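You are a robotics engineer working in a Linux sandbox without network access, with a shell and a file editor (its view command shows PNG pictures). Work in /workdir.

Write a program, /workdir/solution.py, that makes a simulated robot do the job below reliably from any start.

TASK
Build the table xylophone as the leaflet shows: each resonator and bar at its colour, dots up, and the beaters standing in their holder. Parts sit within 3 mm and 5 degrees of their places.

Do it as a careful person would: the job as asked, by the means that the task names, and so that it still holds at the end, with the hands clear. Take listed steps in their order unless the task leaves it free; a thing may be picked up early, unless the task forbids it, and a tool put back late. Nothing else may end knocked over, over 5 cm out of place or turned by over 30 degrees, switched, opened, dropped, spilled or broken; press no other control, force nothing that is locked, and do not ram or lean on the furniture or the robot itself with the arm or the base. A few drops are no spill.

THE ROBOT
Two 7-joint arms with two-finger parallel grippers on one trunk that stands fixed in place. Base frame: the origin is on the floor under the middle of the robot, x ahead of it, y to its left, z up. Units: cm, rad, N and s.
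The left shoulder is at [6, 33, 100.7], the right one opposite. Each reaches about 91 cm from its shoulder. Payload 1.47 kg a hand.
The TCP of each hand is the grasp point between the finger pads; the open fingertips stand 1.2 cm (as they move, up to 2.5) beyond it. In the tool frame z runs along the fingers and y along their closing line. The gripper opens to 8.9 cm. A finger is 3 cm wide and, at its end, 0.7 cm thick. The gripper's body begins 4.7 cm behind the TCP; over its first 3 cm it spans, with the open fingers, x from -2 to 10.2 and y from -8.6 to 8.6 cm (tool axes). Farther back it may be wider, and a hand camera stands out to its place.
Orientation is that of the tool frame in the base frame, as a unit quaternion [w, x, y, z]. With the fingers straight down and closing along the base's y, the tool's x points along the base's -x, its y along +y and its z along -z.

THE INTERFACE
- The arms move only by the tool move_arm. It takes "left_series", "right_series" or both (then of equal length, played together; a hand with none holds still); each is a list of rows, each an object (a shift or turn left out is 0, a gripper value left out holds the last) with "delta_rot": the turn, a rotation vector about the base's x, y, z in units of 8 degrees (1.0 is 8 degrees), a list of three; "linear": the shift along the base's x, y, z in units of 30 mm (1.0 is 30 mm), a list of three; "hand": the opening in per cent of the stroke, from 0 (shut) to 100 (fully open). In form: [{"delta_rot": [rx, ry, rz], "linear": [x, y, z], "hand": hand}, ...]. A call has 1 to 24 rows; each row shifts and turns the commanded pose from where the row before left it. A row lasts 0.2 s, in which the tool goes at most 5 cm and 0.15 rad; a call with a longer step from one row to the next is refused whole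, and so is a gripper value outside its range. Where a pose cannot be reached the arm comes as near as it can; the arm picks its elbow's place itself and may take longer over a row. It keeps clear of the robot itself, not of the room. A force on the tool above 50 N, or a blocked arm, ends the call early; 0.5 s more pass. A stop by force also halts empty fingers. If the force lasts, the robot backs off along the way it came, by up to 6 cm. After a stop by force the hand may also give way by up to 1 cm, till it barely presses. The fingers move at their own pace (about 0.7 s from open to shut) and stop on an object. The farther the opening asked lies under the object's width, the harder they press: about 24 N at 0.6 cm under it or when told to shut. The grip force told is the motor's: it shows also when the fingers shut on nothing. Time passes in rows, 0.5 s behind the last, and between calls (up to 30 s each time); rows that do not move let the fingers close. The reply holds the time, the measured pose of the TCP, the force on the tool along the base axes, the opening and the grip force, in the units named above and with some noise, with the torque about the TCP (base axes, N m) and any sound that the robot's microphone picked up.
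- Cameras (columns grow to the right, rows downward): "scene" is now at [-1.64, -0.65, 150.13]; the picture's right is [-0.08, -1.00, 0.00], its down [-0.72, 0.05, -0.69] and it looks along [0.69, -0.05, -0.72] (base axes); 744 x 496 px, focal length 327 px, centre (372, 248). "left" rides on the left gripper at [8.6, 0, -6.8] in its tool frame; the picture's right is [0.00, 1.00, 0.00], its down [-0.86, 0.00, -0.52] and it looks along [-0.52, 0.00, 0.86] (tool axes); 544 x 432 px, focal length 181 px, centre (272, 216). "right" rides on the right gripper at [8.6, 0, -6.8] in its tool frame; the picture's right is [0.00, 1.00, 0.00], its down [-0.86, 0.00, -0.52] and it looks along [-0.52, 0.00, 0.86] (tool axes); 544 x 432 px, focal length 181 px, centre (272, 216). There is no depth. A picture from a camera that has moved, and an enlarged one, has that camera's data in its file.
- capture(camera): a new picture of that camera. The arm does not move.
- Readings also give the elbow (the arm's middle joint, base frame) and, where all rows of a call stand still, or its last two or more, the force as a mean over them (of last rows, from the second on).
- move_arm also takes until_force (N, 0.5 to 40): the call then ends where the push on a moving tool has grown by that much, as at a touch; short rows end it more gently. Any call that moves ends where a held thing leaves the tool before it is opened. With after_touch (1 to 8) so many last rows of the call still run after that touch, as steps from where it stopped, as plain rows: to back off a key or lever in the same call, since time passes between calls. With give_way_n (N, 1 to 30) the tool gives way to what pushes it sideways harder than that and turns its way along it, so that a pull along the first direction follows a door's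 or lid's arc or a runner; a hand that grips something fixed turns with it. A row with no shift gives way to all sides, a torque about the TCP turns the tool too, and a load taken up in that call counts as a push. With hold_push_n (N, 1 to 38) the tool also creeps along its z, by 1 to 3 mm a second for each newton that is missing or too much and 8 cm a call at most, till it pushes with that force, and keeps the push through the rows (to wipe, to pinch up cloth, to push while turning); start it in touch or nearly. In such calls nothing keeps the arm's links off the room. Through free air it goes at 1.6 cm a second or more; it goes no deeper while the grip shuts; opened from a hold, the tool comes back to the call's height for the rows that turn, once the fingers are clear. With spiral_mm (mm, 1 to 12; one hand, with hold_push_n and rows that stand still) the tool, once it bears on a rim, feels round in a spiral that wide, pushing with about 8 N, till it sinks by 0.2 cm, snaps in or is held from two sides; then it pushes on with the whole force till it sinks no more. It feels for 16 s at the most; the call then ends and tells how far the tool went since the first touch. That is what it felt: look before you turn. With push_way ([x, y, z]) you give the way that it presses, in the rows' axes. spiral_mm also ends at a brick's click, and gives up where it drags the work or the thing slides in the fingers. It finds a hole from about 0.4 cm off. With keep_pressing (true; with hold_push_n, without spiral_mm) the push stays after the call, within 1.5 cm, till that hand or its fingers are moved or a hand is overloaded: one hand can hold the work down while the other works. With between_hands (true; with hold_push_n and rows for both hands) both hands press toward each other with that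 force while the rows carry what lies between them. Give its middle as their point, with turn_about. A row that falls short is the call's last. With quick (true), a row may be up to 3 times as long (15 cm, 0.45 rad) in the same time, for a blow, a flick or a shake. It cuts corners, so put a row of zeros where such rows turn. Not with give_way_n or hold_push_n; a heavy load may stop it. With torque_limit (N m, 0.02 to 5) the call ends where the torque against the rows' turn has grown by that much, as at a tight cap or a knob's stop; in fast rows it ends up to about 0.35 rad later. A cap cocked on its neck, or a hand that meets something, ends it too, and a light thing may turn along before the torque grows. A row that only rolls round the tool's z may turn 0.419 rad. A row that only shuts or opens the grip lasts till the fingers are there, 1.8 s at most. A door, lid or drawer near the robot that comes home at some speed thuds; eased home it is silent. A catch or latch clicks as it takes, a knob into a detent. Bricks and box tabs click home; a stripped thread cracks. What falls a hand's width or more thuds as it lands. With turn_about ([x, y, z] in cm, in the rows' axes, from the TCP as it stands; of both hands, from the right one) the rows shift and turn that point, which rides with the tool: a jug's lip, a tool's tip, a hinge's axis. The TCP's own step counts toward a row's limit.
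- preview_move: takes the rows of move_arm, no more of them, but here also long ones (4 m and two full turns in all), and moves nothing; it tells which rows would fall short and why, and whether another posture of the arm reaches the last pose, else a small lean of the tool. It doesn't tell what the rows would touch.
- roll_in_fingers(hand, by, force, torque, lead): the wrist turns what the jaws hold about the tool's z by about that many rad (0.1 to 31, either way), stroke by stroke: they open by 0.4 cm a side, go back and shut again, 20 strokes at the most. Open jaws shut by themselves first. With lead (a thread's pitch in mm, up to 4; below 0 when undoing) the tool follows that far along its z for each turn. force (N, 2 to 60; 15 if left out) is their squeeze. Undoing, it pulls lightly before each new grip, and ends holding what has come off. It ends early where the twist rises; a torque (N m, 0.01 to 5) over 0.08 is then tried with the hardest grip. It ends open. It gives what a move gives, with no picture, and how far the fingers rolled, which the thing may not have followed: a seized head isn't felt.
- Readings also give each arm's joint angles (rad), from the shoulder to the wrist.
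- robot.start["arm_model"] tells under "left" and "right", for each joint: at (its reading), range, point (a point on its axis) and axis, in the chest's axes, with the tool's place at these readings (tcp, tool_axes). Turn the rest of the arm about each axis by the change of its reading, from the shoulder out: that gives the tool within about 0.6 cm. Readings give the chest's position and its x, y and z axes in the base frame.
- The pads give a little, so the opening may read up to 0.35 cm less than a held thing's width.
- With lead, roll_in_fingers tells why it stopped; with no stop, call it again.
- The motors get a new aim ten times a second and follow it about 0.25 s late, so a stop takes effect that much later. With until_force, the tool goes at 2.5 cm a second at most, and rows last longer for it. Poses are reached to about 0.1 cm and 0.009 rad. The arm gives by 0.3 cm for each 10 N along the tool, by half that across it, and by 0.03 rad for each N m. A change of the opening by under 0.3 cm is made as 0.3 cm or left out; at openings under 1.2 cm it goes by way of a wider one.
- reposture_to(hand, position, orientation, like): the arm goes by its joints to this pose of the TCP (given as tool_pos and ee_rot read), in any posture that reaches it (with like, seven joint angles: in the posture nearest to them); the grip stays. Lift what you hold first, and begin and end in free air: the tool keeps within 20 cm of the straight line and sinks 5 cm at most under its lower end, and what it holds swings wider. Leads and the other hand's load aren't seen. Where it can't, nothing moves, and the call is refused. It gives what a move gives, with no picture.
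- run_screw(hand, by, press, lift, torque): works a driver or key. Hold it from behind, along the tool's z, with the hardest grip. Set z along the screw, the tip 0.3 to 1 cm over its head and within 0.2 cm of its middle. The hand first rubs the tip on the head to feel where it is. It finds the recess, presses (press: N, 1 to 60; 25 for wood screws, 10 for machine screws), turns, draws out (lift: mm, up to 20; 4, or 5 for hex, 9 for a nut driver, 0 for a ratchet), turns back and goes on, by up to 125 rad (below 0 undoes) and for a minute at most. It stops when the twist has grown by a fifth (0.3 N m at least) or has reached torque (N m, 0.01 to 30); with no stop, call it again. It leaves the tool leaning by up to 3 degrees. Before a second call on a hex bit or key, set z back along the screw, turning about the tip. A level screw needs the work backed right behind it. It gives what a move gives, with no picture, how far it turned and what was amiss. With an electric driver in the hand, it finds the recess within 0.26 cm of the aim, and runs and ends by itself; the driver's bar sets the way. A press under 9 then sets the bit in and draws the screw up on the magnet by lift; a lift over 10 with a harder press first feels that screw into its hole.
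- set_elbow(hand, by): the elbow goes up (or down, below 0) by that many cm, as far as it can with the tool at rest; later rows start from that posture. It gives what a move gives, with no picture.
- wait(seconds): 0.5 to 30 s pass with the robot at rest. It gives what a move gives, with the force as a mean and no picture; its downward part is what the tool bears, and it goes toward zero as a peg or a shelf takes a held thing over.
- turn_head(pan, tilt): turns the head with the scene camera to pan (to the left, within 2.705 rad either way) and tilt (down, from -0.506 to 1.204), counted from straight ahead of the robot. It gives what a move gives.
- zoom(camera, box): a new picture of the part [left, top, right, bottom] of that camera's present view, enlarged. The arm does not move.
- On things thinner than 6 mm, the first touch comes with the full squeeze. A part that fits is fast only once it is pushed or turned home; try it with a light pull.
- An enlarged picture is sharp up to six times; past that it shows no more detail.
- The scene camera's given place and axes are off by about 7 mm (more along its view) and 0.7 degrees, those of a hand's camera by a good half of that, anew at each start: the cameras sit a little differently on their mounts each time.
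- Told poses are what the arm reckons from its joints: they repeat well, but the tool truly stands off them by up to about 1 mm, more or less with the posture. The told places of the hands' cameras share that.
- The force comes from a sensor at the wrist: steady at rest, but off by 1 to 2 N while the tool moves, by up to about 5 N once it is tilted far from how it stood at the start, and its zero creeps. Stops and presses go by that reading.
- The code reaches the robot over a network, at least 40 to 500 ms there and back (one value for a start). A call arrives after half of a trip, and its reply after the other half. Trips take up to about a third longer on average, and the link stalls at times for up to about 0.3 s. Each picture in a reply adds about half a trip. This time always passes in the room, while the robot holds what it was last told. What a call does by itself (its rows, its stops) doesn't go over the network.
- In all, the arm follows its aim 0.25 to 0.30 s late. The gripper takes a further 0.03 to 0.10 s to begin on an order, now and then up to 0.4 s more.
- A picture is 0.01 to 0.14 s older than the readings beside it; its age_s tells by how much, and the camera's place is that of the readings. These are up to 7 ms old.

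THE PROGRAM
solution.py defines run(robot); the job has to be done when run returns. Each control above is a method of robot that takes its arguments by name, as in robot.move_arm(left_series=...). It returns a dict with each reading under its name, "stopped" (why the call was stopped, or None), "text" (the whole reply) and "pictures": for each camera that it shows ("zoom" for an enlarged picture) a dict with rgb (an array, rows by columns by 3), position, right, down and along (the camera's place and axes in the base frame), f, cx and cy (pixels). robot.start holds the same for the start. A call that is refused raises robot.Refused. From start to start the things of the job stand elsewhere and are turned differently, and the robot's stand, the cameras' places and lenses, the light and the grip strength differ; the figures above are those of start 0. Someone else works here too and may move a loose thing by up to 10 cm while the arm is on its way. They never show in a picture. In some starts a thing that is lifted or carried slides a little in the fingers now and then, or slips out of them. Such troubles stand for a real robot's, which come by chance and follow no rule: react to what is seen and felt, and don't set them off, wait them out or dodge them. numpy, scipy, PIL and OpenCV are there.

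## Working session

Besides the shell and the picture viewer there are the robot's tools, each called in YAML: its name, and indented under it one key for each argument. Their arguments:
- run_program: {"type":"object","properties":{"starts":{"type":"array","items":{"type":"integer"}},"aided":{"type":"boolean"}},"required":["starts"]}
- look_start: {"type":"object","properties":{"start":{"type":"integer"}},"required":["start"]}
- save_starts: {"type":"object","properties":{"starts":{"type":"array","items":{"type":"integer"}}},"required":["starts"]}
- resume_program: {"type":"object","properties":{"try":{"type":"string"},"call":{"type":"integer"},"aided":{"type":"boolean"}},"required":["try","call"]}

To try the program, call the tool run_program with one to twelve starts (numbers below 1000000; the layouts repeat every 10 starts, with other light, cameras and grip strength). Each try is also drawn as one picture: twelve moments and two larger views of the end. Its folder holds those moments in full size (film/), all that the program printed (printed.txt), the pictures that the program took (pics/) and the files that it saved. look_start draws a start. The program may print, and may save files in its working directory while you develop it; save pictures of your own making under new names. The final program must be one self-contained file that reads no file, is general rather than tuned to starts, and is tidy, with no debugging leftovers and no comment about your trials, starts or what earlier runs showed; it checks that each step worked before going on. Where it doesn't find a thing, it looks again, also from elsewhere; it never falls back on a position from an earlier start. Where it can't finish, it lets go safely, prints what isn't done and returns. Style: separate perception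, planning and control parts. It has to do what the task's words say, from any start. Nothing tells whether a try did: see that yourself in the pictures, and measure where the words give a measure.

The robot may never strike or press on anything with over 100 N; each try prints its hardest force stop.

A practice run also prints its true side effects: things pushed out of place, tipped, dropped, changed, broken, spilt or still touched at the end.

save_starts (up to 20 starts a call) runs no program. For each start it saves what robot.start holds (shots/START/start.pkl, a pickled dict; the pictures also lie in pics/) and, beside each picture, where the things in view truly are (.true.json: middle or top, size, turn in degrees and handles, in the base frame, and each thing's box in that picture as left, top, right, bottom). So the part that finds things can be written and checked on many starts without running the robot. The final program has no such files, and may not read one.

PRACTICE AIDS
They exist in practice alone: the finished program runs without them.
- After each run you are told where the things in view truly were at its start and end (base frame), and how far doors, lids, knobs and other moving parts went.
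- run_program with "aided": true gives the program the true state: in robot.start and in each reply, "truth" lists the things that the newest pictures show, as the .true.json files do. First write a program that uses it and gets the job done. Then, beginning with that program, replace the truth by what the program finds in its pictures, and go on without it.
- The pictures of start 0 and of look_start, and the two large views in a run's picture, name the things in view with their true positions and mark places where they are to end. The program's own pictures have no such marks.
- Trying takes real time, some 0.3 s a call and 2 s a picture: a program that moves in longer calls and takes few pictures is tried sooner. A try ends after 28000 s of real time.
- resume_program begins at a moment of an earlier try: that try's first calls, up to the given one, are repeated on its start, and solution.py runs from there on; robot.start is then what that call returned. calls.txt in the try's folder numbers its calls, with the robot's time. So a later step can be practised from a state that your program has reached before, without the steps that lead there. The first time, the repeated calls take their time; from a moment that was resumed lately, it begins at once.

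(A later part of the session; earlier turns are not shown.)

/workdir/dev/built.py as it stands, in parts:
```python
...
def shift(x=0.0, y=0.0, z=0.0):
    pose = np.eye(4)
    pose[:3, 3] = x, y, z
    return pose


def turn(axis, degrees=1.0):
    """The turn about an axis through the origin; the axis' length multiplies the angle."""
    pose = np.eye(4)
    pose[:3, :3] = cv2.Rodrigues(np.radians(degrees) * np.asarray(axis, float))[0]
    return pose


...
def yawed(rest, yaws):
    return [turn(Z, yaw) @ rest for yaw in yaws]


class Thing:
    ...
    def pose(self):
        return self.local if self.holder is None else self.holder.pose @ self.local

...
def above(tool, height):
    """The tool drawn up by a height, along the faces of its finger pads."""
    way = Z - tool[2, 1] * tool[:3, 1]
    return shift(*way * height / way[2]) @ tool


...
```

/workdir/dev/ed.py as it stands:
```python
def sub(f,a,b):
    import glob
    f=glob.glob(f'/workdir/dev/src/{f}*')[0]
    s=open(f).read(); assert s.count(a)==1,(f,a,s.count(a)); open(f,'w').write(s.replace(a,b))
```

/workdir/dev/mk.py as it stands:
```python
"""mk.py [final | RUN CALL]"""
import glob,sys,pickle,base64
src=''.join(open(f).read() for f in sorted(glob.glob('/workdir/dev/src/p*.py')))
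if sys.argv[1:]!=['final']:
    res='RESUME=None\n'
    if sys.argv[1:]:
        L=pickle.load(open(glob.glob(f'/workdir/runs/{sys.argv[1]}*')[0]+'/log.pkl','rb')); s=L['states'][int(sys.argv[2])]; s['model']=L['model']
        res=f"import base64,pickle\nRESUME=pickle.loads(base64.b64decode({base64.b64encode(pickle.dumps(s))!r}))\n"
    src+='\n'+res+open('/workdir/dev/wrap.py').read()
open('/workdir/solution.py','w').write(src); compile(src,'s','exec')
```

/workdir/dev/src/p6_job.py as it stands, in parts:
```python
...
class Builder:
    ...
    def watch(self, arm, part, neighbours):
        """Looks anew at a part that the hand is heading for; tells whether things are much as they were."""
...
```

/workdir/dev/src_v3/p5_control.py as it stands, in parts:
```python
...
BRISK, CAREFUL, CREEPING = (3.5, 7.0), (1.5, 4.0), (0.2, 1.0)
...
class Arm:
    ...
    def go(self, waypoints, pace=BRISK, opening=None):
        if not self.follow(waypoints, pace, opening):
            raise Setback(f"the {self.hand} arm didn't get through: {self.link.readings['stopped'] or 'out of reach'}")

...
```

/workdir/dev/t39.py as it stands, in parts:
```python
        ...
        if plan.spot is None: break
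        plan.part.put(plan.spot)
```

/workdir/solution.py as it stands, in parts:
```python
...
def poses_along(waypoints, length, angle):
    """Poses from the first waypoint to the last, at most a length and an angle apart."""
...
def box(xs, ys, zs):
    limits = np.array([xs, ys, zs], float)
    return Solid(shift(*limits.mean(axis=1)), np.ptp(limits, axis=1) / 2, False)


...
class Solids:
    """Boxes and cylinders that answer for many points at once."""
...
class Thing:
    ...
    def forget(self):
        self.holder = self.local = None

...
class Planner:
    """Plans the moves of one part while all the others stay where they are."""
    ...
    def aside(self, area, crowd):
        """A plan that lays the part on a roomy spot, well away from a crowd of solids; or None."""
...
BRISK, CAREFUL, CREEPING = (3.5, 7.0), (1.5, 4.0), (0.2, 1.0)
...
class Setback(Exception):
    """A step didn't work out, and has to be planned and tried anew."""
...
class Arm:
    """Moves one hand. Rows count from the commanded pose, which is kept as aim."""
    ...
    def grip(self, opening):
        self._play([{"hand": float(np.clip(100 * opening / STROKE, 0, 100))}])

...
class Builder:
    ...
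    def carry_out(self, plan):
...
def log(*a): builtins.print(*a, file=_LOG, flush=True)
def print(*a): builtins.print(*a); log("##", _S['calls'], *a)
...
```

```bash
cd /workdir/dev; export OMP_NUM_THREADS=1; cp -r src src_v4; cat > /tmp/e.py <<'E'
from ed import sub
sub('p2','''        self.lays, self.halfway = yawed(self.rests[0], (-15, 0, 15)), []
        self.twists, self.entry, self.drop = (0, 180), 1.3, 0.15
''','''        self.lays = yawed(self.rests[0], (-15, 0, 15))
        self.halfway = [shift(z=0.3) @ turn(Y, tilt) @ lay for tilt in (-22, 22) for lay in self.lays]
        self.twists, self.entry, self.drop = (0, 180), 1.3, 0.15

    def overturned(self):
        return self.pose[2, 2] < 0.5
''')
sub('p2','''"""Whether it takes two quarter turns, with a new grip between them, to right it."""''','''"""Whether the hand can't turn far enough to right it in one go."""''')
sub('p4','''((-2.6, 65, 0), (-2.8, 59, 0), (4.3, -30, 180), (4.7, -24, 180))]''','''((-2.6, 65, 0), (-2.8, 59, 0), (2.2, 0, 180), (2.2, 4, 180))]''')
sub('p6','''        arm.go([above(arm.aim, 4.0)], CAREFUL)

''','''        arm.go([above(arm.aim, 4.0)], CAREFUL)
        self.watch(arm, part, neighbours=False)

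''')
E
python3 /tmp/e.py 2>&1 || PYTHONPATH=. python3 /tmp/e.py; sed -i 's/    plan.part.put(plan.spot)/    plan.part.put(levelled(plan.spot) if isinstance(plan.part,Rail) else plan.spot)/' t39.py; python3 t39.py 1 12 rail
```

```text
Traceback (most recent call last):
  File "/tmp/e.py", line 1, in <module>
    from ed import sub
ModuleNotFoundError: No module named 'ed'
rail 14 pin rail 1 [ 55.3  -13.1   74.74] -177
  pin rail 1      r STAGE [ 54. -24.] c2.9/2.0 pick az3 p59 r0 o6.2 place az0 p9 r0 lift10 1.1s
  pin rail 1      l  c1.2/0.0 pick az-0 p58 r0 o6.2 place az-4 p58 r0 lift12 0.7s
rail 16 pin rail 1 [56.01  0.35 74.87] -176
  pin rail 1      r STAGE [ 57. -12.] c3.1/2.0 pick az4 p59 r0 o6.2 place az0 p9 r0 lift11 4.6s
  pin rail 1      r  c0.4/0.0 pick az-0 p58 r0 o6.2 place az-2 p58 r0 lift12 0.7s
rail 19 pin rail 1 [59.81 -7.75 74.8 ] 178
  pin rail 1      r STAGE [ 57. -24.] c3.0/2.0 pick az-2 p59 r0 o6.2 place az0 p9 r0 lift11 1.0s
  pin rail 1      r  c0.2/0.0 pick az-0 p58 r0 o6.2 place az13 p58 r0 lift8 0.6s
rail 17 pin rail 1 [52.56 -9.17 74.81] -4
  FAIL 1
rail 12 pin rail 1 [51.74 -0.31 74.76] 0
  pin rail 1      l STAGE [54. 18.] c2.5/2.0 pick az-90 p0 r0 o6.2 place az-0 p68 r0 lift4 0.7s
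  pin rail 1      l  c0.2/0.0 pick az-0 p58 r0 o6.2 place az-6 p58 r0 lift12 0.8s
rail 10 pin rail 2 [62.35  0.99 74.94] -175
  pin rail 2      r STAGE [ 57. -18.] c3.0/2.0 pick az5 p59 r0 o6.2 place az0 p9 r0 lift12 1.1s
  pin rail 2      r  c0.3/0.0 pick az-0 p58 r0 o6.2 place az2 p58 r0 lift8 0.6s
rail 12 pin rail 1 [54.27 -0.89 74.76] -7
  pin rail 1      l STAGE [54. 18.] c2.9/2.0 pick az-7 p4 r0 o5.4 place az-0 p72 r0 lift4 0.6s
  pin rail 1      l  c0.2/0.0 pick az-0 p58 r0 o6.2 place az-6 p58 r0 lift12 0.7s
rail 12 pin rail 2 [61.44 -3.04 74.76] 173
  pin rail 2      l STAGE [57. 24.] c3.0/2.0 pick az-7 p59 r0 o6.2 place az0 p9 r0 lift11 1.1s
  pin rail 2      l  c0.2/0.0 pick az-0 p58 r0 o6.2 place az-0 p58 r0 lift8 0.7s
rail 19 pin rail 2 [52.83  1.76 74.8 ] 5
  pin rail 2      l STAGE [54. 18.] c2.5/2.0 pick az-85 p0 r0 o6.2 place az-0 p68 r0 lift5 0.6s
  pin rail 2      l  c0.8/0.0 pick az-0 p58 r0 o6.2 place az7 p58 r0 lift12 0.7s
rail 19 pin rail 1 [63.61 -5.32 74.8 ] 175
  pin rail 1      l STAGE [ 57. -12.] c3.1/2.0 pick az-5 p65 r0 o6.2 place az0 p3 r0 lift12 3.1s
  pin rail 1      r  c0.3/0.0 pick az-0 p58 r0 o6.2 place az13 p58 r0 lift6 0.6s
rail 15 pin rail 1 [55.75  3.93 74.79] -2
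  beater 2        l STAGE [ 56. -28.] c2.2/0.6 pick az-90 p52 r0 o2.4 place az-80 p52 r0 lift6 2.4s
  beater 1        r STAGE [54. 31.] c2.4/0.7 pick az83 p43 r7 o1.7 place az40 p42 r0 lift6 2.2s
  FAIL 1
rail 18 pin rail 2 [58.9   3.36 74.87] 1
  pin rail 2      r STAGE [57. 24.] c3.0/2.0 pick az1 p4 r0 o6.2 place az-0 p72 r0 lift4 0.9s
  pin rail 2      l  c0.3/0.0 pick az-0 p58 r0 o6.2 place az4 p58 r0 lift10 0.6s
```

```bash
cd /workdir/dev; cat > harness.py <<'E'

# ---------------- test harness ----------------
import random
_R = random.Random()
def scramble(b, part, seq):
    far = Solids([box((0, 1), (0, 1), (0, 1))]); keep = part.lays, part.halfway
    try:
        for lays in seq:
            part.lays = part.halfway = lays
            plan = Planner(b.world, b.chains, part).aside(b.area, far)
            if not plan: print('SCRAMBLE no plan', part.name); break
            log('-- scramble'); b.carry_out(plan)
            if part.local is None: print('SCRAMBLE lost', part.name); break
    except Setback as e: print('SCRAMBLE setback', e)
    part.lays, part.halfway = keep; part.forget(); log('-- scrambled')
_complete = Builder.complete; _done = set()
def complete(self, step):
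    w = self.world; key = step[0].name
    if TEST == 'odd' and key not in _done:
        _done.add(key); p = _R.choice(step)
        if key == w.resonators[4].name: scramble(self, p, [p.halfway, [p.rests[2]]])
        if key == w.rails[0].name: scramble(self, min(step, key=lambda r: r.pose[0, 3]), [[shift(z=0.9) @ turn(Y, _R.choice((-58, 58)))]])
        if key == w.bars[0].name: scramble(self, p, [p.halfway, yawed(p.rests[1], range(-180, 180, 15))])
        if key == w.bars[4].name: scramble(self, p, [p.halfway, yawed(p.rests[2], range(-180, 180, 15))])
    return _complete(self, step)
Builder.complete = complete
_go = Arm.go
def go(self, waypoints, pace=BRISK, opening=None):
    f = sys._getframe(1)
    if TEST == 'drop' and f.f_code.co_name == 'carry_out' and pace is BRISK and _R.random() < RATE and _S.get('drops', 0) < MOST and any(k in f.f_locals['part'].name for k in KINDS):
        _S['drops'] = _S.get('drops', 0) + 1
        poses = poses_along([self.aim] + waypoints, 2.0, 7.0); n = int(len(poses) * _R.random() ** 2 * 0.9)
        keep = [q for q in waypoints if any(np.allclose(q, x, atol=1e-6) for x in poses[:n])]
        _go(self, keep + [poses[n]]); self.grip(self.width + 1.2); w = self.width; self.grip(0.1)
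        print('DROPPED', f.f_locals['part'].name, self.pose[:3, 3])
        raise Setback('dropped')
    return _go(self, waypoints, pace, opening)
Arm.go = go
E
python3 - <<'E'
s=open('mk.py').read()
s=s.replace("if sys.argv[1:]!=['final']:","test=None\nif sys.argv[1:2]==['test']: test=sys.argv[2]; del sys.argv[1:3]\nif sys.argv[1:]!=['final']:")
s=s.replace("open('/workdir/solution.py'","if test: src+=f\"\\nTEST={test.split(':')[0]!r}\\nRATE,MOST,KINDS={test.split(':')[1] if ':' in test else '0.25,4,[str()]'}\\n\"+open('/workdir/dev/harness.py').read()\nopen('/workdir/solution.py'")
open('mk.py','w').write(s)
E
python3 mk.py test odd; tail -45 ../solution.py | head -12
```

```text
    try: _run(robot)
    except Exception: print(traceback.format_exc())
    log('cpu', round(time.process_time() - _S['t0']), 'calls', _S['calls'])
    pickle.dump(dict(looks=_S['looks'], states=_S.get('states'), end=snapshot(), model=robot.start['arm_model']), open('log.pkl', 'wb'))

TEST='odd'
RATE,MOST,KINDS=0.25,4,[str()]

# ---------------- test harness ----------------
import random
_R = random.Random()
def scramble(b, part, seq):
```

run_program:
  starts: [30,31,34]

```text
start 30: the program ran to its end; ended at 1419 s after 748 calls; force stops 1, the hardest at 64 N; side effects: none; picture: runs/022_start30/film.png
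truly, at the start (base frame, cm): xylophone frame middle [81.9, 0.4, 79.4], turned -91.0 degrees; pin rail middle [53.0, -5.2, 76.0], turned -92.0 degrees; pin rail middle [60.4, 3.5, 76.0], turned -87.0 degrees; red resonator middle [58.8, -32.7, 78.1], turned 87.0 degrees; red dot bar middle [77.4, 26.3, 74.7], turned -92.0 degrees; orange resonator middle [55.8, 32.2, 77.6], turned 85.0 degrees; orange dot bar middle [73.3, -38.4, 74.7], turned -93.0 degrees; yellow resonator middle [56.7, -43.7, 77.2], turned 75.0 degrees; yellow dot bar middle [73.2, 39.3, 74.7], turned -90.0 degrees; green resonator middle [69.9, 52.3, 77.1], turned 105.0 degrees; green dot bar middle [73.6, -25.9, 74.7], turned -95.0 degrees; teal resonator middle [60.0, -24.2, 76.7], turned 120.0 degrees; teal dot bar middle [76.2, -46.1, 74.7], turned -104.0 degrees; blue resonator middle [60.7, 40.1, 76.4], turned 91.0 degrees; blue dot bar middle [72.4, 34.0, 74.7], turned -94.0 degrees; purple resonator middle [53.5, -32.7, 76.2], turned 93.0 degrees
truly, at the end (base frame, cm): xylophone frame middle [85.5, 1.1, 79.4], turned -102.0 degrees; pin rail middle [90.5, 2.0, 85.4], turned -105.0 degrees; pin rail middle [81.3, 3.9, 85.4], turned -99.0 degrees; red resonator middle [88.9, 17.2, 80.7], turned 101.0 degrees; red dot bar middle [88.8, 17.3, 86.2], turned -102.0 degrees; orange dot bar middle [88.0, 13.2, 86.2], turned 79.0 degrees; yellow resonator middle [87.3, 9.0, 81.6], turned 108.0 degrees; yellow dot bar middle [87.1, 8.3, 87.2], turned -90.0 degrees; green dot bar middle [86.2, 4.9, 86.2], turned -102.0 degrees; teal dot bar middle [85.4, 1.0, 86.2], turned -102.0 degrees; blue resonator middle [84.8, -3.2, 82.4], turned 41.0 degrees; blue dot bar middle [84.6, -3.1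, 86.2], turned -102.0 degrees; purple resonator middle [83.9, -7.3, 82.6], turned 112.0 degrees; purple dot bar middle [83.7, -7.2, 86.2], turned -102.0 degrees; pink resonator middle [83.1, -11.5, 82.8], turned 75.0 degrees; pink dot bar middle [82.9, -11.3, 86.2], turned -102.0 degrees
SCRAMBLE no plan pink resonator
Trying again: things aren't where they were.
SCRAMBLE setback the left arm didn't get through: stopped in row 5 (left hand): the held thing left the tool; the commanded pose is now the measured one
Trying again: things aren't where they were.
Trying again: things aren't where they were.
Trying again: things aren't where they were.
SCRAMBLE no plan orange bar
Trying again: the right arm didn't get through: stopped in row 10 (right hand): the force on the tool passed its limit at 64 N (the readings are from after the stop); the commanded pose is now the measured one.
Trying again: the left arm didn't get through: out of reach.
Stopped: no way was found for the yellow bar.
Not in place: yellow bar

start 31: the program ran to its end; ended at 1431 s after 771 calls; force stops 0; side effects: none; picture: runs/022_start31/film.png
truly, at the start (base frame, cm): xylophone frame middle [82.3, 0.8, 79.4], turned -92.0 degrees; pin rail middle [54.9, 1.2, 76.0], turned -88.0 degrees; pin rail middle [59.8, -0.3, 76.0], turned -93.0 degrees; red resonator middle [59.1, -32.1, 78.1], turned 69.0 degrees; red dot bar middle [74.0, 26.7, 74.7], turned -91.0 degrees; orange resonator middle [55.2, 31.7, 77.6], turned 94.0 degrees; orange dot bar middle [74.2, -38.2, 74.7], turned -98.0 degrees; yellow resonator middle [53.8, -44.4, 77.2], turned 98.0 degrees; yellow dot bar middle [75.9, 38.4, 74.7], turned -96.0 degrees; green resonator middle [58.2, 46.2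, 77.1], turned 126.0 degrees; green dot bar middle [79.3, -25.8, 74.7], turned -94.0 degrees; teal resonator middle [65.1, -26.8, 76.7], turned 73.0 degrees; teal dot bar middle [76.4, -49.0, 74.7], turned -63.0 degrees; blue resonator middle [62.1, 33.8, 76.4], turned 55.0 degrees; blue dot bar middle [76.1, 32.0, 74.7], turned -90.0 degrees; purple resonator middle [57.0, -38.5, 76.2], turned 109.0 degrees
truly, at the end (base frame, cm): xylophone frame middle [82.3, 0.8, 79.4], turned -92.0 degrees; pin rail middle [77.6, 2.9, 85.4], turned -89.0 degrees; pin rail middle [87.1, 2.5, 85.4], turned -96.0 degrees; red dot bar middle [82.9, 17.4, 86.2], turned -93.0 degrees; orange dot bar middle [82.8, 13.2, 86.2], turned -93.0 degrees; yellow dot bar middle [82.6, 9.0, 86.2], turned 88.0 degrees; green resonator middle [82.3, 4.9, 81.7], turned 99.0 degrees; green dot bar middle [82.4, 4.8, 86.2], turned -92.0 degrees; teal resonator middle [82.2, 0.6, 82.1], turned 81.0 degrees; teal dot bar middle [76.4, -49.0, 74.7], turned -63.0 degrees; blue resonator middle [82.0, -3.7, 82.4], turned 33.0 degrees; blue dot bar middle [82.0, -3.5, 86.2], turned -93.0 degrees; purple resonator middle [81.9, -7.9, 82.6], turned 146.0 degrees; purple dot bar middle [81.7, -7.7, 86.2], turned -92.0 degrees; pink resonator middle [81.6, -12.0, 82.8], turned 93.0 degrees; pink dot bar middle [77.3, -36.3, 81.2], turned 90.0 degrees
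SCRAMBLE no plan pink resonator
Trying again: things aren't where they were.
SCRAMBLE lost pin rail 1
Trying again: things aren't where they were.
SCRAMBLE no plan yellow bar
Trying again: things aren't where they were.
SCRAMBLE no plan pink bar
Trying again: things aren't where they were.
Trying again: things aren't where they were.
Trying again: things aren't where they were.
Trying again: things aren't where they were.
Trying again: things aren't where they were.
Trying again: things aren't where they were.
Trying again: things aren't where they were.
Trying again: things aren't where they were.
Trying again: things aren't where they were.
Trying again: things aren't where they were.
Trying again: things aren't where they were.
Trying again: things aren't where they were.
Trying again: things aren't where they were.
Trying again: things aren't where they were.
Trying again: things aren't where they were.
Trying again: things aren't where they were.
Trying again: things aren't where they were.
Trying again: things aren't where they were.
Trying again: things aren't where they were.
Trying again: things aren't where they were.
Stopped: no way was found for the teal bar and the pink bar.
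Not in place: teal bar, pink bar, beater 1, beater 2

start 34: the program ran to its end; ended at 1386 s after 829 calls; force stops 0; side effects: none; picture: runs/022_start34/film.png
truly, at the start (base frame, cm): xylophone frame middle [83.5, 0.2, 79.4], turned -91.0 degrees; pin rail middle [54.2, -10.5, 76.0], turned -89.0 degrees; pin rail middle [60.0, 0.9, 76.0], turned -86.0 degrees; red resonator middle [57.8, -32.8, 78.1], turned 89.0 degrees; red dot bar middle [75.0, 25.9, 74.7], turned -92.0 degrees; orange resonator middle [52.7, 26.6, 77.6], turned 96.0 degrees; orange dot bar middle [73.2, -39.0, 74.7], turned -87.0 degrees; yellow resonator middle [53.4, -45.1, 77.2], turned 85.0 degrees; yellow dot bar middle [79.2, 39.1, 74.7], turned -90.0 degrees; green resonator middle [53.0, 41.0, 77.1], turned 95.0 degrees; green dot bar middle [73.2, -26.5, 74.7], turned -93.0 degrees; teal resonator middle [59.6, -22.0, 76.7], turned 102.0 degrees; teal dot bar middle [70.7, -47.4, 74.7], turned -75.0 degrees; blue resonator middle [60.4, 33.9, 76.4], turned 74.0 degrees; blue dot bar middle [73.1, 31.4, 74.7], turned -92.0 degrees; purple resonator middle [58.7, -42.3, 76.2], turned 83.0 degrees
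truly, at the end (base frame, cm): xylophone frame middle [83.5, 0.2, 79.4], turned -91.0 degrees; pin rail middle [88.3, 1.9, 85.4], turned -94.0 degrees; pin rail middle [78.8, 2.1, 85.4], turned -88.0 degrees; red resonator middle [83.8, 16.8, 80.7], turned 112.0 degrees; red dot bar middle [83.9, 16.8, 86.2], turned -91.0 degrees; orange resonator middle [83.7, 12.5, 81.2], turned 89.0 degrees; orange dot bar middle [83.8, 12.5, 86.2], turned -92.0 degrees; yellow resonator middle [83.5, 8.4, 81.6], turned 128.0 degrees; yellow dot bar middle [83.7, 8.2, 86.2], turned -92.0 degrees; green resonator middle [83.6, 4.0, 81.7], turned 77.0 degrees; green dot bar middle [83.6, 4.1, 86.2], turned -92.0 degrees; teal dot bar middle [83.4, -0.1, 86.2], turned 88.0 degrees; blue resonator middle [83.3, -4.3, 82.4], turned 14.0 degrees; blue dot bar middle [83.3, -4.2, 86.2], turned -92.0 degrees; purple resonator middle [83.3, -8.5, 82.6], turned 115.0 degrees; purple dot bar middle [83.3, -8.4, 86.2], turned -92.0 degrees
SCRAMBLE no plan blue resonator
Trying again: things aren't where they were.
Trying again: things aren't where they were.
SCRAMBLE no plan green bar
Trying again: things aren't where they were.
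Trying again: things aren't where they were.
Trying again: things aren't where they were.
Trying again: things aren't where they were.
Trying again: things aren't where they were.
Trying again: the right arm didn't get through: out of reach.
Trying again: things aren't where they were.
Trying again: the left arm didn't get through: out of reach.
Trying again: things aren't where they were.
Trying again: the left arm didn't get through: out of reach.
The xylophone is built.
```

```bash
cd /workdir/runs; for s in 30 31 34; do echo "#### $s"; grep -n -E '^(==|##|--)|REFUSED' 022_start$s/out.txt | sed 's/Trying again: //; s/things aren.t where they were/MOVED/' | awk '/--|##|STAGE/{print prev; print; prev=""; next}{prev=$0}' | grep -v '^$' | cut -c1-170 | head -75; done
```

```text
#### 30
128:== 94 cpu19 green resonator left c0.6/0.0  pick [68.81 52.26 81.63] az10.5 p50.0 r0.0 o5.0 place [81.39  4.92 86.45] az-40.9 p50.1 r0.2
160:-- scramble
161:== 116 cpu20 pink resonator left c0.8/0.0 STAGE pick [55.26 26.29 79.54] az-12.1 p50.0 r0.0 o5.0 place [54.23 30.   76.99] az0.0 p32.5 r0.0
184:## 134 SCRAMBLE no plan pink resonator
185:-- scrambled
284:== 202 cpu28 pink resonator left c2.4/0.3  pick [57.96 30.6  77.4 ] az-178.7 p16.6 r0.0 o5.0 place [ 80.51 -11.69  86.76] az-31.0 p66.0 r0.3
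292:## 207 MOVED.
300:== 214 cpu30 pink resonator left c1.7/0.2  pick [54.4  30.6  77.15] az-2.2 p24.6 r0.0 o5.0 place [ 80.85 -11.63  86.59] az-41.1 p58.0 r0.2
331:-- scramble
332:== 235 cpu31 pin rail 1 left c1.3/0.0 STAGE pick [52.22 -5.2  78.72] az-1.3 p57.9 r-0.0 o6.2 place [ 53.05 -18.    78.15] az94.9 p0.0 r0.0
346:## 246 SCRAMBLE setback the left arm didn't get through: stopped in row 5 (left hand): the held thing left the tool; the commanded pose is now the measured one
347:-- scrambled
385:== 273 cpu36 pin rail 2 right c0.4/0.0  pick [59.61  3.5  78.73] az3.0 p57.8 r-0.0 o6.2 place [76.43  2.3  88.13] az1.9 p58.1 r0.0
414:== 293 cpu39 beater 1 left c2.4/0.3 STAGE pick [67.41 13.47 77.04] az-98.3 p29.9 r-0.0 o2.4 place [62.36 11.89 77.22] az40.0 p30.0 r0.0
421:## 298 MOVED.
429:== 305 cpu42 beater 1 left c2.6/0.7 STAGE pick [67.45 13.32 77.21] az-98.8 p29.9 r-0.0 o2.4 place [62.36 11.89 77.42] az40.0 p30.0 r0.0
434:## 308 MOVED.
442:== 315 cpu45 beater 1 left c2.6/0.7 STAGE pick [67.45 13.31 77.2 ] az-98.7 p29.9 r-0.0 o2.4 place [62.36 11.89 77.42] az40.0 p30.0 r0.0
447:## 318 MOVED.
455:== 325 cpu49 beater 2 right c2.3/0.8 STAGE pick [ 68.41 -11.62  77.35] az79.4 p44.1 r15.0 o1.7 place [57.36 23.23 77.55] az80.0 p42.0 r0.0
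478:-- scramble
479:== 343 cpu50 orange bar right c0.7/0.0 STAGE pick [ 72.19 -38.3   77.12] az-2.5 p55.9 r-0.0 o4.5 place [57.91 -1.21 84.93] az30.0 p34.0 r0.0
503:## 361 SCRAMBLE no plan orange bar
504:-- scrambled
567:== 405 cpu56 green bar right c0.7/0.1  pick [ 70.75 -25.51  77.06] az-4.8 p55.9 r0.0 o4.5 place [79.32  4.37 88.52] az-1.0 p55.9 r-0.2
599:== 427 cpu58 orange bar right c1.3/0.1 STAGE pick [67.97 -0.71 77.15] az-2.0 p56.0 r-0.0 o4.5 place [57.5  -2.42 86.43] az90.0 p34.0 r0.0
603:## 430 the right arm didn't get through: stopped in row 10 (right hand): the force on the tool passed its limit at 64 N (the readings are from after the stop); the co
611:== 437 cpu59 orange bar left c1.2/0.0  pick [64.73  3.89 77.14] az32.6 p56.0 r0.0 o4.5 place [80.88 12.86 88.61] az-1.1 p55.6 r0.1
627:## 450 the left arm didn't get through: out of reach.
635:== 457 cpu63 orange bar left c1.2/0.1  pick [63.68  2.88 77.15] az29.5 p56.0 r0.0 o4.5 place [85.21 13.91 88.67] az-11.4 p55.6 r0.0
666:-- scramble
667:== 477 cpu64 pink bar right c0.7/0.0 STAGE pick [ 75.71 -32.17  77.11] az-0.4 p55.9 r0.0 o4.5 place [57.91 -1.21 82.53] az30.0 p34.0 r0.0
692:-- scramble
693:== 496 cpu65 pink bar right c1.3/0.0 STAGE pick [61.2  -2.01 82.45] az119.3 p33.8 r-0.0 o3.4 place [ 76.27 -30.    78.17] az-0.0 p56.0 r0.0
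715:-- scrambled
784:== 561 cpu71 purple bar left c0.8/0.1  pick [79.71 47.9  77.04] az-5.6 p55.9 r0.1 o4.5 place [81.21 -6.81 88.55] az-11.2 p55.8 r-0.2
811:== 579 cpu73 pink bar right c0.6/0.0 STAGE pick [ 76.12 -29.95  77.97] az0.1 p55.9 r0.0 o3.4 place [ 55.39 -13.22  82.56] az30.0 p34.0 r0.0
904:== 646 cpu77 beater 1 left c2.4/0.9  pick [67.88 16.07 77.16] az-96.9 p29.9 r-0.0 o3.2 place [ 76.16 -15.5   89.25] az-34.0 p57.8 r-0.1
1027:## 746 Stopped: no way was found for the yellow bar.
1030:## 748 Not in place: yellow bar
#### 31
125:== 91 cpu22 green resonator left c0.6/0.0  pick [57.39 46.26 81.53] az2.8 p50.0 r0.0 o5.0 place [81.68  5.07 86.72] az-22.3 p49.9 r0.0
157:-- scramble
158:== 113 cpu24 pink resonator left c0.8/0.0 STAGE pick [58.69 25.33 79.45] az-11.9 p50.0 r-0.0 o5.0 place [56.73 42.   76.9 ] az0.0 p32.5 r0.0
181:## 131 SCRAMBLE no plan pink resonator
182:-- scrambled
283:== 201 cpu32 pink resonator left c2.4/0.3  pick [60.55 42.51 77.31] az-176.0 p16.6 r-0.0 o5.0 place [ 80.56 -11.29  86.77] az-32.5 p65.9 r0.2
291:## 206 MOVED.
299:== 213 cpu34 pink resonator left c1.7/0.2  pick [56.77 42.33 77.06] az-0.2 p24.6 r-0.0 o5.0 place [ 80.68 -11.37  86.84] az-32.7 p58.0 r0.2
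330:-- scramble
331:== 234 cpu35 pin rail 1 left c0.5/0.0 STAGE pick [54.11  1.2  78.61] az1.9 p57.9 r-0.0 o6.2 place [56.95 12.   78.06] az-81.1 p0.0 r0.0
354:## 251 SCRAMBLE lost pin rail 1
355:-- scrambled
363:== 258 cpu41 pin rail 2 left c0.6/0.0  pick [59.11 -0.3  78.65] az-2.8 p57.9 r0.0 o6.2 place [86.27  2.56 88.09] az-5.6 p57.9 r0.1
393:== 280 cpu43 pin rail 1 left c2.9/2.0 STAGE pick [57.25 12.17 76.57] az34.7 p0.0 r-0.0 o6.2 place [ 56.58 -24.    78.42] az-0.0 p68.0 r0.0
404:## 286 MOVED.
412:== 293 cpu52 pin rail 1 left c2.6/2.0 STAGE pick [57.17 12.16 76.48] az-82.2 p0.0 r0.0 o6.2 place [59.13  0.46 78.4 ] az-16.1 p68.8 r5.6
436:== 309 cpu54 pin rail 1 left c0.3/0.0  pick [58.62  1.   78.68] az-12.2 p58.0 r-0.1 o6.2 place [76.72  2.9  88.12] az0.4 p58.3 r0.1
471:== 334 cpu57 beater 1 right c2.4/0.7 STAGE pick [ 69.23 -17.4   77.11] az89.2 p42.0 r7.1 o1.7 place [57.21  7.17 77.29] az60.0 p42.0 r0.0
496:== 354 cpu60 beater 2 left c3.2/1.1 STAGE pick [67.97 13.08 77.26] az-93.3 p30.8 r-7.5 o3.2 place [62.36 -0.11 77.52] az40.0 p30.0 r0.0
522:-- scramble
523:== 375 cpu61 yellow bar left c0.8/0.0 STAGE pick [74.7  38.63 77.03] az-6.2 p55.9 r0.0 o4.5 place [65.41 -4.79 84.44] az-30.0 p34.0 r0.0
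546:## 393 SCRAMBLE no plan yellow bar
547:-- scrambled
612:== 439 cpu69 green bar right c0.7/0.1  pick [ 76.54 -25.51  77.01] az-4.1 p55.9 r0.0 o4.5 place [79.73  4.92 88.47] az-2.4 p55.8 r0.0
639:== 458 cpu70 yellow bar left c1.0/0.1 STAGE pick [69.69 -7.28 77.98] az-6.7 p56.0 r-0.0 o3.4 place [ 60.   -15.56  85.97] az-90.0 p34.0 r0.0
646:## 463 MOVED.
654:== 470 cpu72 yellow bar left c0.8/0.0 STAGE pick [64.44 -8.97 77.98] az-33.6 p56.0 r0.0 o3.4 place [ 60.   -15.56  84.47] az-90.0 p34.0 r0.0
676:== 487 cpu73 yellow bar left c1.2/0.0  pick [ 57.76 -17.89  84.33] az-0.4 p33.9 r0.0 o4.5 place [81.21  9.07 88.64] az-2.6 p55.7 r0.1
708:-- scramble
709:== 509 cpu74 pink bar right c0.8/0.0 STAGE pick [ 75.51 -31.7   77.01] az-2.6 p55.9 r-0.0 o4.5 place [ 75.08 -36.    82.44] az0.0 p34.0 r0.0
734:## 528 SCRAMBLE no plan pink bar
735:-- scrambled
743:== 535 cpu77 teal bar right c1.0/0.0  pick [ 75.28 -49.68  76.99] az27.2 p55.9 r-0.1 o4.5 place [80.85  0.68 88.65] az-2.5 p55.6 r-0.0
750:## 538 MOVED.
758:== 545 cpu83 teal bar right c1.0/0.1  pick [ 73.97 -50.21  77.03] az27.2 p55.9 r-0.1 o4.5 place [79.35  0.74 88.66] az-2.5 p55.6 r-0.0
765:## 548 MOVED.
773:== 555 cpu87 teal bar right c1.3/0.4  pick [ 74.3  -50.05  77.2 ] az27.3 p47.9 r-0.1 o4.5 place [79.73  0.73 88.8 ] az-2.5 p47.6 r0.0
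780:## 558 MOVED.
788:== 565 cpu92 teal bar right c1.3/0.3  pick [ 75.59 -49.3   77.22] az27.1 p47.9 r-0.1 o4.5 place [81.23  0.66 88.79] az-2.5 p47.6 r0.0
795:## 568 MOVED.
803:== 575 cpu97 teal bar right c1.3/0.4  pick [ 72.61 -50.84  77.09] az27.0 p55.9 r-0.1 o4.5 place [77.85  0.81 88.67] az-2.5 p55.6 r-0.0
810:## 578 MOVED.
818:== 585 cpu102 teal bar right c1.4/0.4  pick [ 74.9  -49.73  76.85] az27.2 p65.9 r-0.1 o4.5 place [80.41  0.7  88.41] az-2.5 p65.6 r-0.0
825:## 588 MOVED.
833:== 595 cpu107 teal bar right c1.5/0.5  pick [ 73.57 -50.38  76.86] az27.3 p65.9 r-0.1 o4.5 place [78.92  0.76 88.42] az-2.5 p65.6 r-0.0
840:## 598 MOVED.
848:== 605 cpu113 teal bar right c1.6/0.7  pick [ 72.96 -50.68  77.24] az27.4 p47.8 r-0.1 o4.5 place [78.24  0.8  88.81] az-2.5 p47.6 r-0.0
855:## 608 MOVED.
863:== 615 cpu118 teal bar right c1.8/0.8  pick [ 72.23 -51.04  76.87] az27.2 p65.8 r-0.1 o4.5 place [77.42  0.83 88.43] az-2.5 p65.6 r-0.0
870:## 618 MOVED.
878:== 625 cpu123 teal bar right c1.8/0.8  pick [ 71.3  -51.54  77.12] az27.3 p55.8 r-0.1 o4.5 place [76.36  0.88 88.68] az-2.5 p55.6 r-0.0
885:## 628 MOVED.
893:== 635 cpu128 teal bar right c2.0/0.8  pick [ 74.73 -49.81  77.35] az27.4 p37.8 r-0.1 o4.5 place [80.21  0.71 88.9 ] az-2.5 p37.6 r-0.0
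900:## 638 MOVED.
908:== 645 cpu133 teal bar right c2.0/1.1  pick [ 73.36 -50.46  77.36] az27.2 p37.8 r-0.1 o4.5 place [78.72  0.77 88.91] az-2.5 p37.6 r-0.0
915:## 648 MOVED.
923:== 655 cpu138 teal bar right c2.0/1.1  pick [ 71.59 -51.35  77.27] az27.0 p47.8 r-0.1 o4.5 place [76.74  0.86 88.81] az-2.5 p47.6 r-0.0
930:## 658 MOVED.
938:== 665 cpu143 teal bar right c2.3/1.2  pick [ 70.9  -51.77  76.87] az27.3 p65.8 r-0.1 o4.5 place [75.92  0.9  88.44] az-2.5 p65.6 r0.0
945:## 668 MOVED.
953:== 675 cpu148 teal bar right c2.3/0.7  pick [ 76.06 -49.11  77.33] az27.4 p37.8 r-0.1 o4.5 place [81.72  0.64 88.89] az-2.5 p37.6 r-0.0
960:## 678 MOVED.
968:== 685 cpu153 teal bar right c2.4/1.5  pick [ 72.01 -51.12  77.36] az27.0 p37.8 r-0.1 o4.5 place [77.22  0.84 88.92] az-2.5 p37.6 r-0.0
975:## 688 MOVED.
983:== 695 cpu158 teal bar right c2.5/1.4  pick [ 69.93 -52.21  77.14] az27.1 p55.8 r-0.1 o4.5 place [74.86  0.94 88.69] az-2.5 p55.6 r-0.0
990:## 698 MOVED.
1024:== 723 cpu164 purple bar left c1.1/0.1  pick [70.85 50.29 77.03] az-21.8 p55.9 r0.1 o4.5 place [79.18 -7.65 88.64] az-2.2 p55.6 r0.0
1055:== 744 cpu166 teal bar right c1.7/1.2 STAGE pick [ 76.65 -48.8   77.33] az27.4 p24.8 r-0.1 o4.5 place [ 65.32 -36.    77.4 ] az-0.0 p25.0 r0.0
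1064:## 749 MOVED.
1072:== 756 cpu171 teal bar right c1.8/1.3 STAGE pick [ 75.29 -49.56  77.36] az27.3 p24.8 r-0.1 o4.5 place [ 63.82 -30.    77.4 ] az-0.0 p25.0 r0.0
1079:## 759 MOVED.
1087:== 766 cpu177 teal bar right c0.9/0.2 STAGE pick [ 75.04 -49.65  77.  ] az27.2 p61.8 r-0.1 o4.5 place [ 63.59 -41.62  77.02] az-15.0 p62.0 r0.0
1094:## 769 MOVED.
1095:## 769 Stopped: no way was found for the teal bar and the pink bar.
1098:## 771 Not in place: teal bar, pink bar, beater 1, beater 2
#### 34
129:== 93 cpu20 green resonator left c0.5/0.0  pick [52.18 41.03 81.67] az-0.9 p50.0 r0.0 o5.0 place [82.78  4.3  87.38] az-21.7 p49.9 r-0.1
162:-- scramble
163:== 116 cpu21 blue resonator left c0.9/0.0 STAGE pick [59.59 33.85 80.35] az10.0 p50.0 r-0.0 o5.0 place [53.96 36.   76.98] az0.0 p34.3 r0.0
186:## 134 SCRAMBLE no plan blue resonator
187:-- scrambled
235:== 167 cpu26 blue resonator left c2.1/0.3  pick [58.29 35.75 77.39] az-177.8 p18.3 r-0.0 o5.0 place [82.17 -3.63 86.76] az-31.7 p66.0 r-0.1
243:## 172 MOVED.
309:== 219 cpu30 pink resonator right c0.3/0.0  pick [58.93 22.95 79.61] az45.7 p50.0 r0.0 o5.0 place [ 82.54 -13.32  86.48] az38.4 p50.1 r-0.1
341:-- scramble
342:== 241 cpu31 pin rail 1 right c0.4/0.0 STAGE pick [ 53.53 -10.51  78.71] az0.5 p58.0 r-0.1 o6.2 place [ 56.95 -24.    78.18] az-81.1 p0.0 r0.0
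367:-- scrambled
375:== 265 cpu37 pin rail 2 left c1.1/0.0  pick [59.52  0.8  78.71] az3.0 p57.9 r0.0 o6.2 place [87.61  1.73 88.25] az-4.5 p57.9 r-0.2
380:## 268 MOVED.
388:== 275 cpu39 pin rail 1 right c2.5/2.0 STAGE pick [ 56.93 -24.31  76.58] az92.1 p0.0 r-0.0 o6.2 place [ 54.08 -24.    78.54] az-0.0 p68.0 r0.0
444:== 313 cpu42 pin rail 2 right c0.4/0.0  pick [59.28  0.91 78.64] az3.7 p57.9 r-0.1 o6.2 place [78.01  2.14 88.04] az1.8 p58.1 r-0.1
474:== 333 cpu46 beater 1 left c1.9/0.0 STAGE pick [68.58 12.03 77.01] az-74.4 p41.9 r0.0 o3.2 place [61.9  11.5  77.21] az40.0 p42.0 r0.0
500:== 354 cpu48 beater 2 right c2.7/1.4 STAGE pick [ 67.81 -17.85  77.19] az89.9 p33.4 r2.4 o3.2 place [58.23 -3.59 77.77] az40.0 p42.0 r0.0
525:-- scramble
526:== 374 cpu49 green bar right c0.8/0.0 STAGE pick [ 72.09 -26.33  77.08] az-3.2 p55.8 r0.0 o4.5 place [ 60.08 -30.    84.16] az0.0 p34.0 r0.0
550:## 392 SCRAMBLE no plan green bar
551:-- scrambled
590:== 420 cpu64 yellow bar left c0.3/0.0  pick [78.08 39.18 77.15] az0.6 p56.0 r0.0 o4.5 place [82.56  8.42 88.56] az-1.6 p56.2 r0.1
622:== 442 cpu66 orange bar right c1.5/0.6 STAGE pick [ 68.75 -39.22  76.92] az2.3 p61.8 r-0.1 o3.6 place [ 60.69 -22.84  77.14] az-15.0 p62.0 r0.0
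645:== 460 cpu66 orange bar left c0.7/0.0  pick [ 64.53 -23.91  77.22] az-15.4 p56.0 r0.0 o4.5 place [82.62 12.65 88.5 ] az-1.4 p56.1 r-0.2
654:## 465 MOVED.
662:== 472 cpu70 orange bar left c1.3/0.3  pick [ 65.32 -24.23  77.31] az-15.3 p48.0 r0.0 o4.5 place [83.1  12.33 88.88] az-1.6 p47.9 r-0.4
667:## 475 MOVED.
704:== 501 cpu73 orange bar left c0.8/0.1  pick [ 62.76 -23.79  77.14] az-13.3 p55.9 r0.1 o4.5 place [81.09 12.64 88.51] az-1.4 p56.0 r-0.2
711:## 505 MOVED.
719:== 512 cpu74 orange bar left c1.0/0.1  pick [ 69.97 -21.84  77.12] az-29.0 p55.9 r-0.0 o4.5 place [81.22 12.39 88.76] az-1.7 p55.8 r-0.4
753:-- scramble
754:== 536 cpu76 teal bar right c1.0/0.0 STAGE pick [ 69.59 -47.69  77.02] az15.0 p55.9 r-0.1 o4.5 place [ 60.08 -30.    83.76] az0.0 p34.0 r0.0
779:-- scramble
780:== 555 cpu77 teal bar right c1.3/0.0 STAGE pick [ 62.67 -32.34  83.66] az92.6 p34.1 r0.0 o3.4 place [ 61.31 -41.68  78.2 ] az-15.0 p56.0 r0.0
802:-- scrambled
872:== 621 cpu83 pink bar right c0.5/0.0  pick [ 75.78 -33.17  76.99] az-0.7 p56.0 r0.0 o4.5 place [ 82.1  -12.52  88.5 ] az-1.7 p56.1 r-0.1
899:== 640 cpu90 teal bar right c0.9/0.0 STAGE pick [ 60.98 -41.42  78.09] az-15.5 p55.9 r0.0 o3.4 place [ 65.39 -16.78  83.79] az-30.0 p34.0 r0.0
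923:== 658 cpu91 teal bar right c1.2/0.0  pick [ 66.51 -20.05  83.67] az61.1 p34.1 r-0.0 o4.5 place [82.54 -0.04 88.67] az-2.4 p56.4 r0.2
929:## 662 MOVED.
937:== 669 cpu96 teal bar left c0.9/0.1 STAGE pick [ 68.85 -17.7   78.1 ] az-14.2 p56.0 r-0.0 o3.4 place [55.39 19.22 85.29] az-30.0 p34.0 r0.0
943:## 672 MOVED.
951:== 679 cpu101 teal bar right c0.7/0.0 STAGE pick [ 70.3  -18.07  78.1 ] az-14.3 p56.0 r-0.0 o3.4 place [56.28 15.89 83.79] az60.0 p34.0 r0.0
954:## 681 the right arm didn't get through: out of reach.
963:== 689 cpu102 teal bar right c0.8/0.1 STAGE pick [ 68.85 -17.7   78.1 ] az-14.3 p56.0 r-0.0 o3.4 place [56.28 15.89 85.29] az60.0 p34.0 r0.0
969:## 692 MOVED.
977:== 699 cpu107 teal bar left c1.1/0.1 STAGE pick [ 71.65 -18.37  78.1 ] az-14.0 p56.0 r-0.0 o3.4 place [55.39 19.22 85.29] az-30.0 p34.0 r0.0
980:## 701 the left arm didn't get through: out of reach.
989:== 709 cpu109 teal bar left c1.2/0.4 STAGE pick [ 70.2  -18.01  78.1 ] az-14.0 p56.0 r-0.0 o3.4 place [55.39 19.22 86.79] az-30.0 p34.0 r0.0
995:## 712 MOVED.
1003:== 719 cpu114 teal bar left c1.4/0.4 STAGE pick [ 70.77 -19.91  78.11] az-16.3 p56.0 r0.0 o3.4 place [55.06 18.   86.79] az-0.0 p34.0 r0.0
1006:## 721 the left arm didn't get through: out of reach.
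1015:== 729 cpu117 teal bar right c1.2/0.0 STAGE pick [ 59.25 -19.48  77.16] az0.4 p55.9 r0.0 o4.5 place [ 57.5  -14.42  83.76] az90.0 p34.0 r0.0
1111:== 798 cpu121 beater 2 right c1.0/0.0  pick [62.29 -0.19 77.08] az40.0 p42.0 r0.3 o3.2 place [ 77.24 -19.68  87.67] az13.3 p45.4 r-0.1
1163:## 829 The xylophone is built.
```

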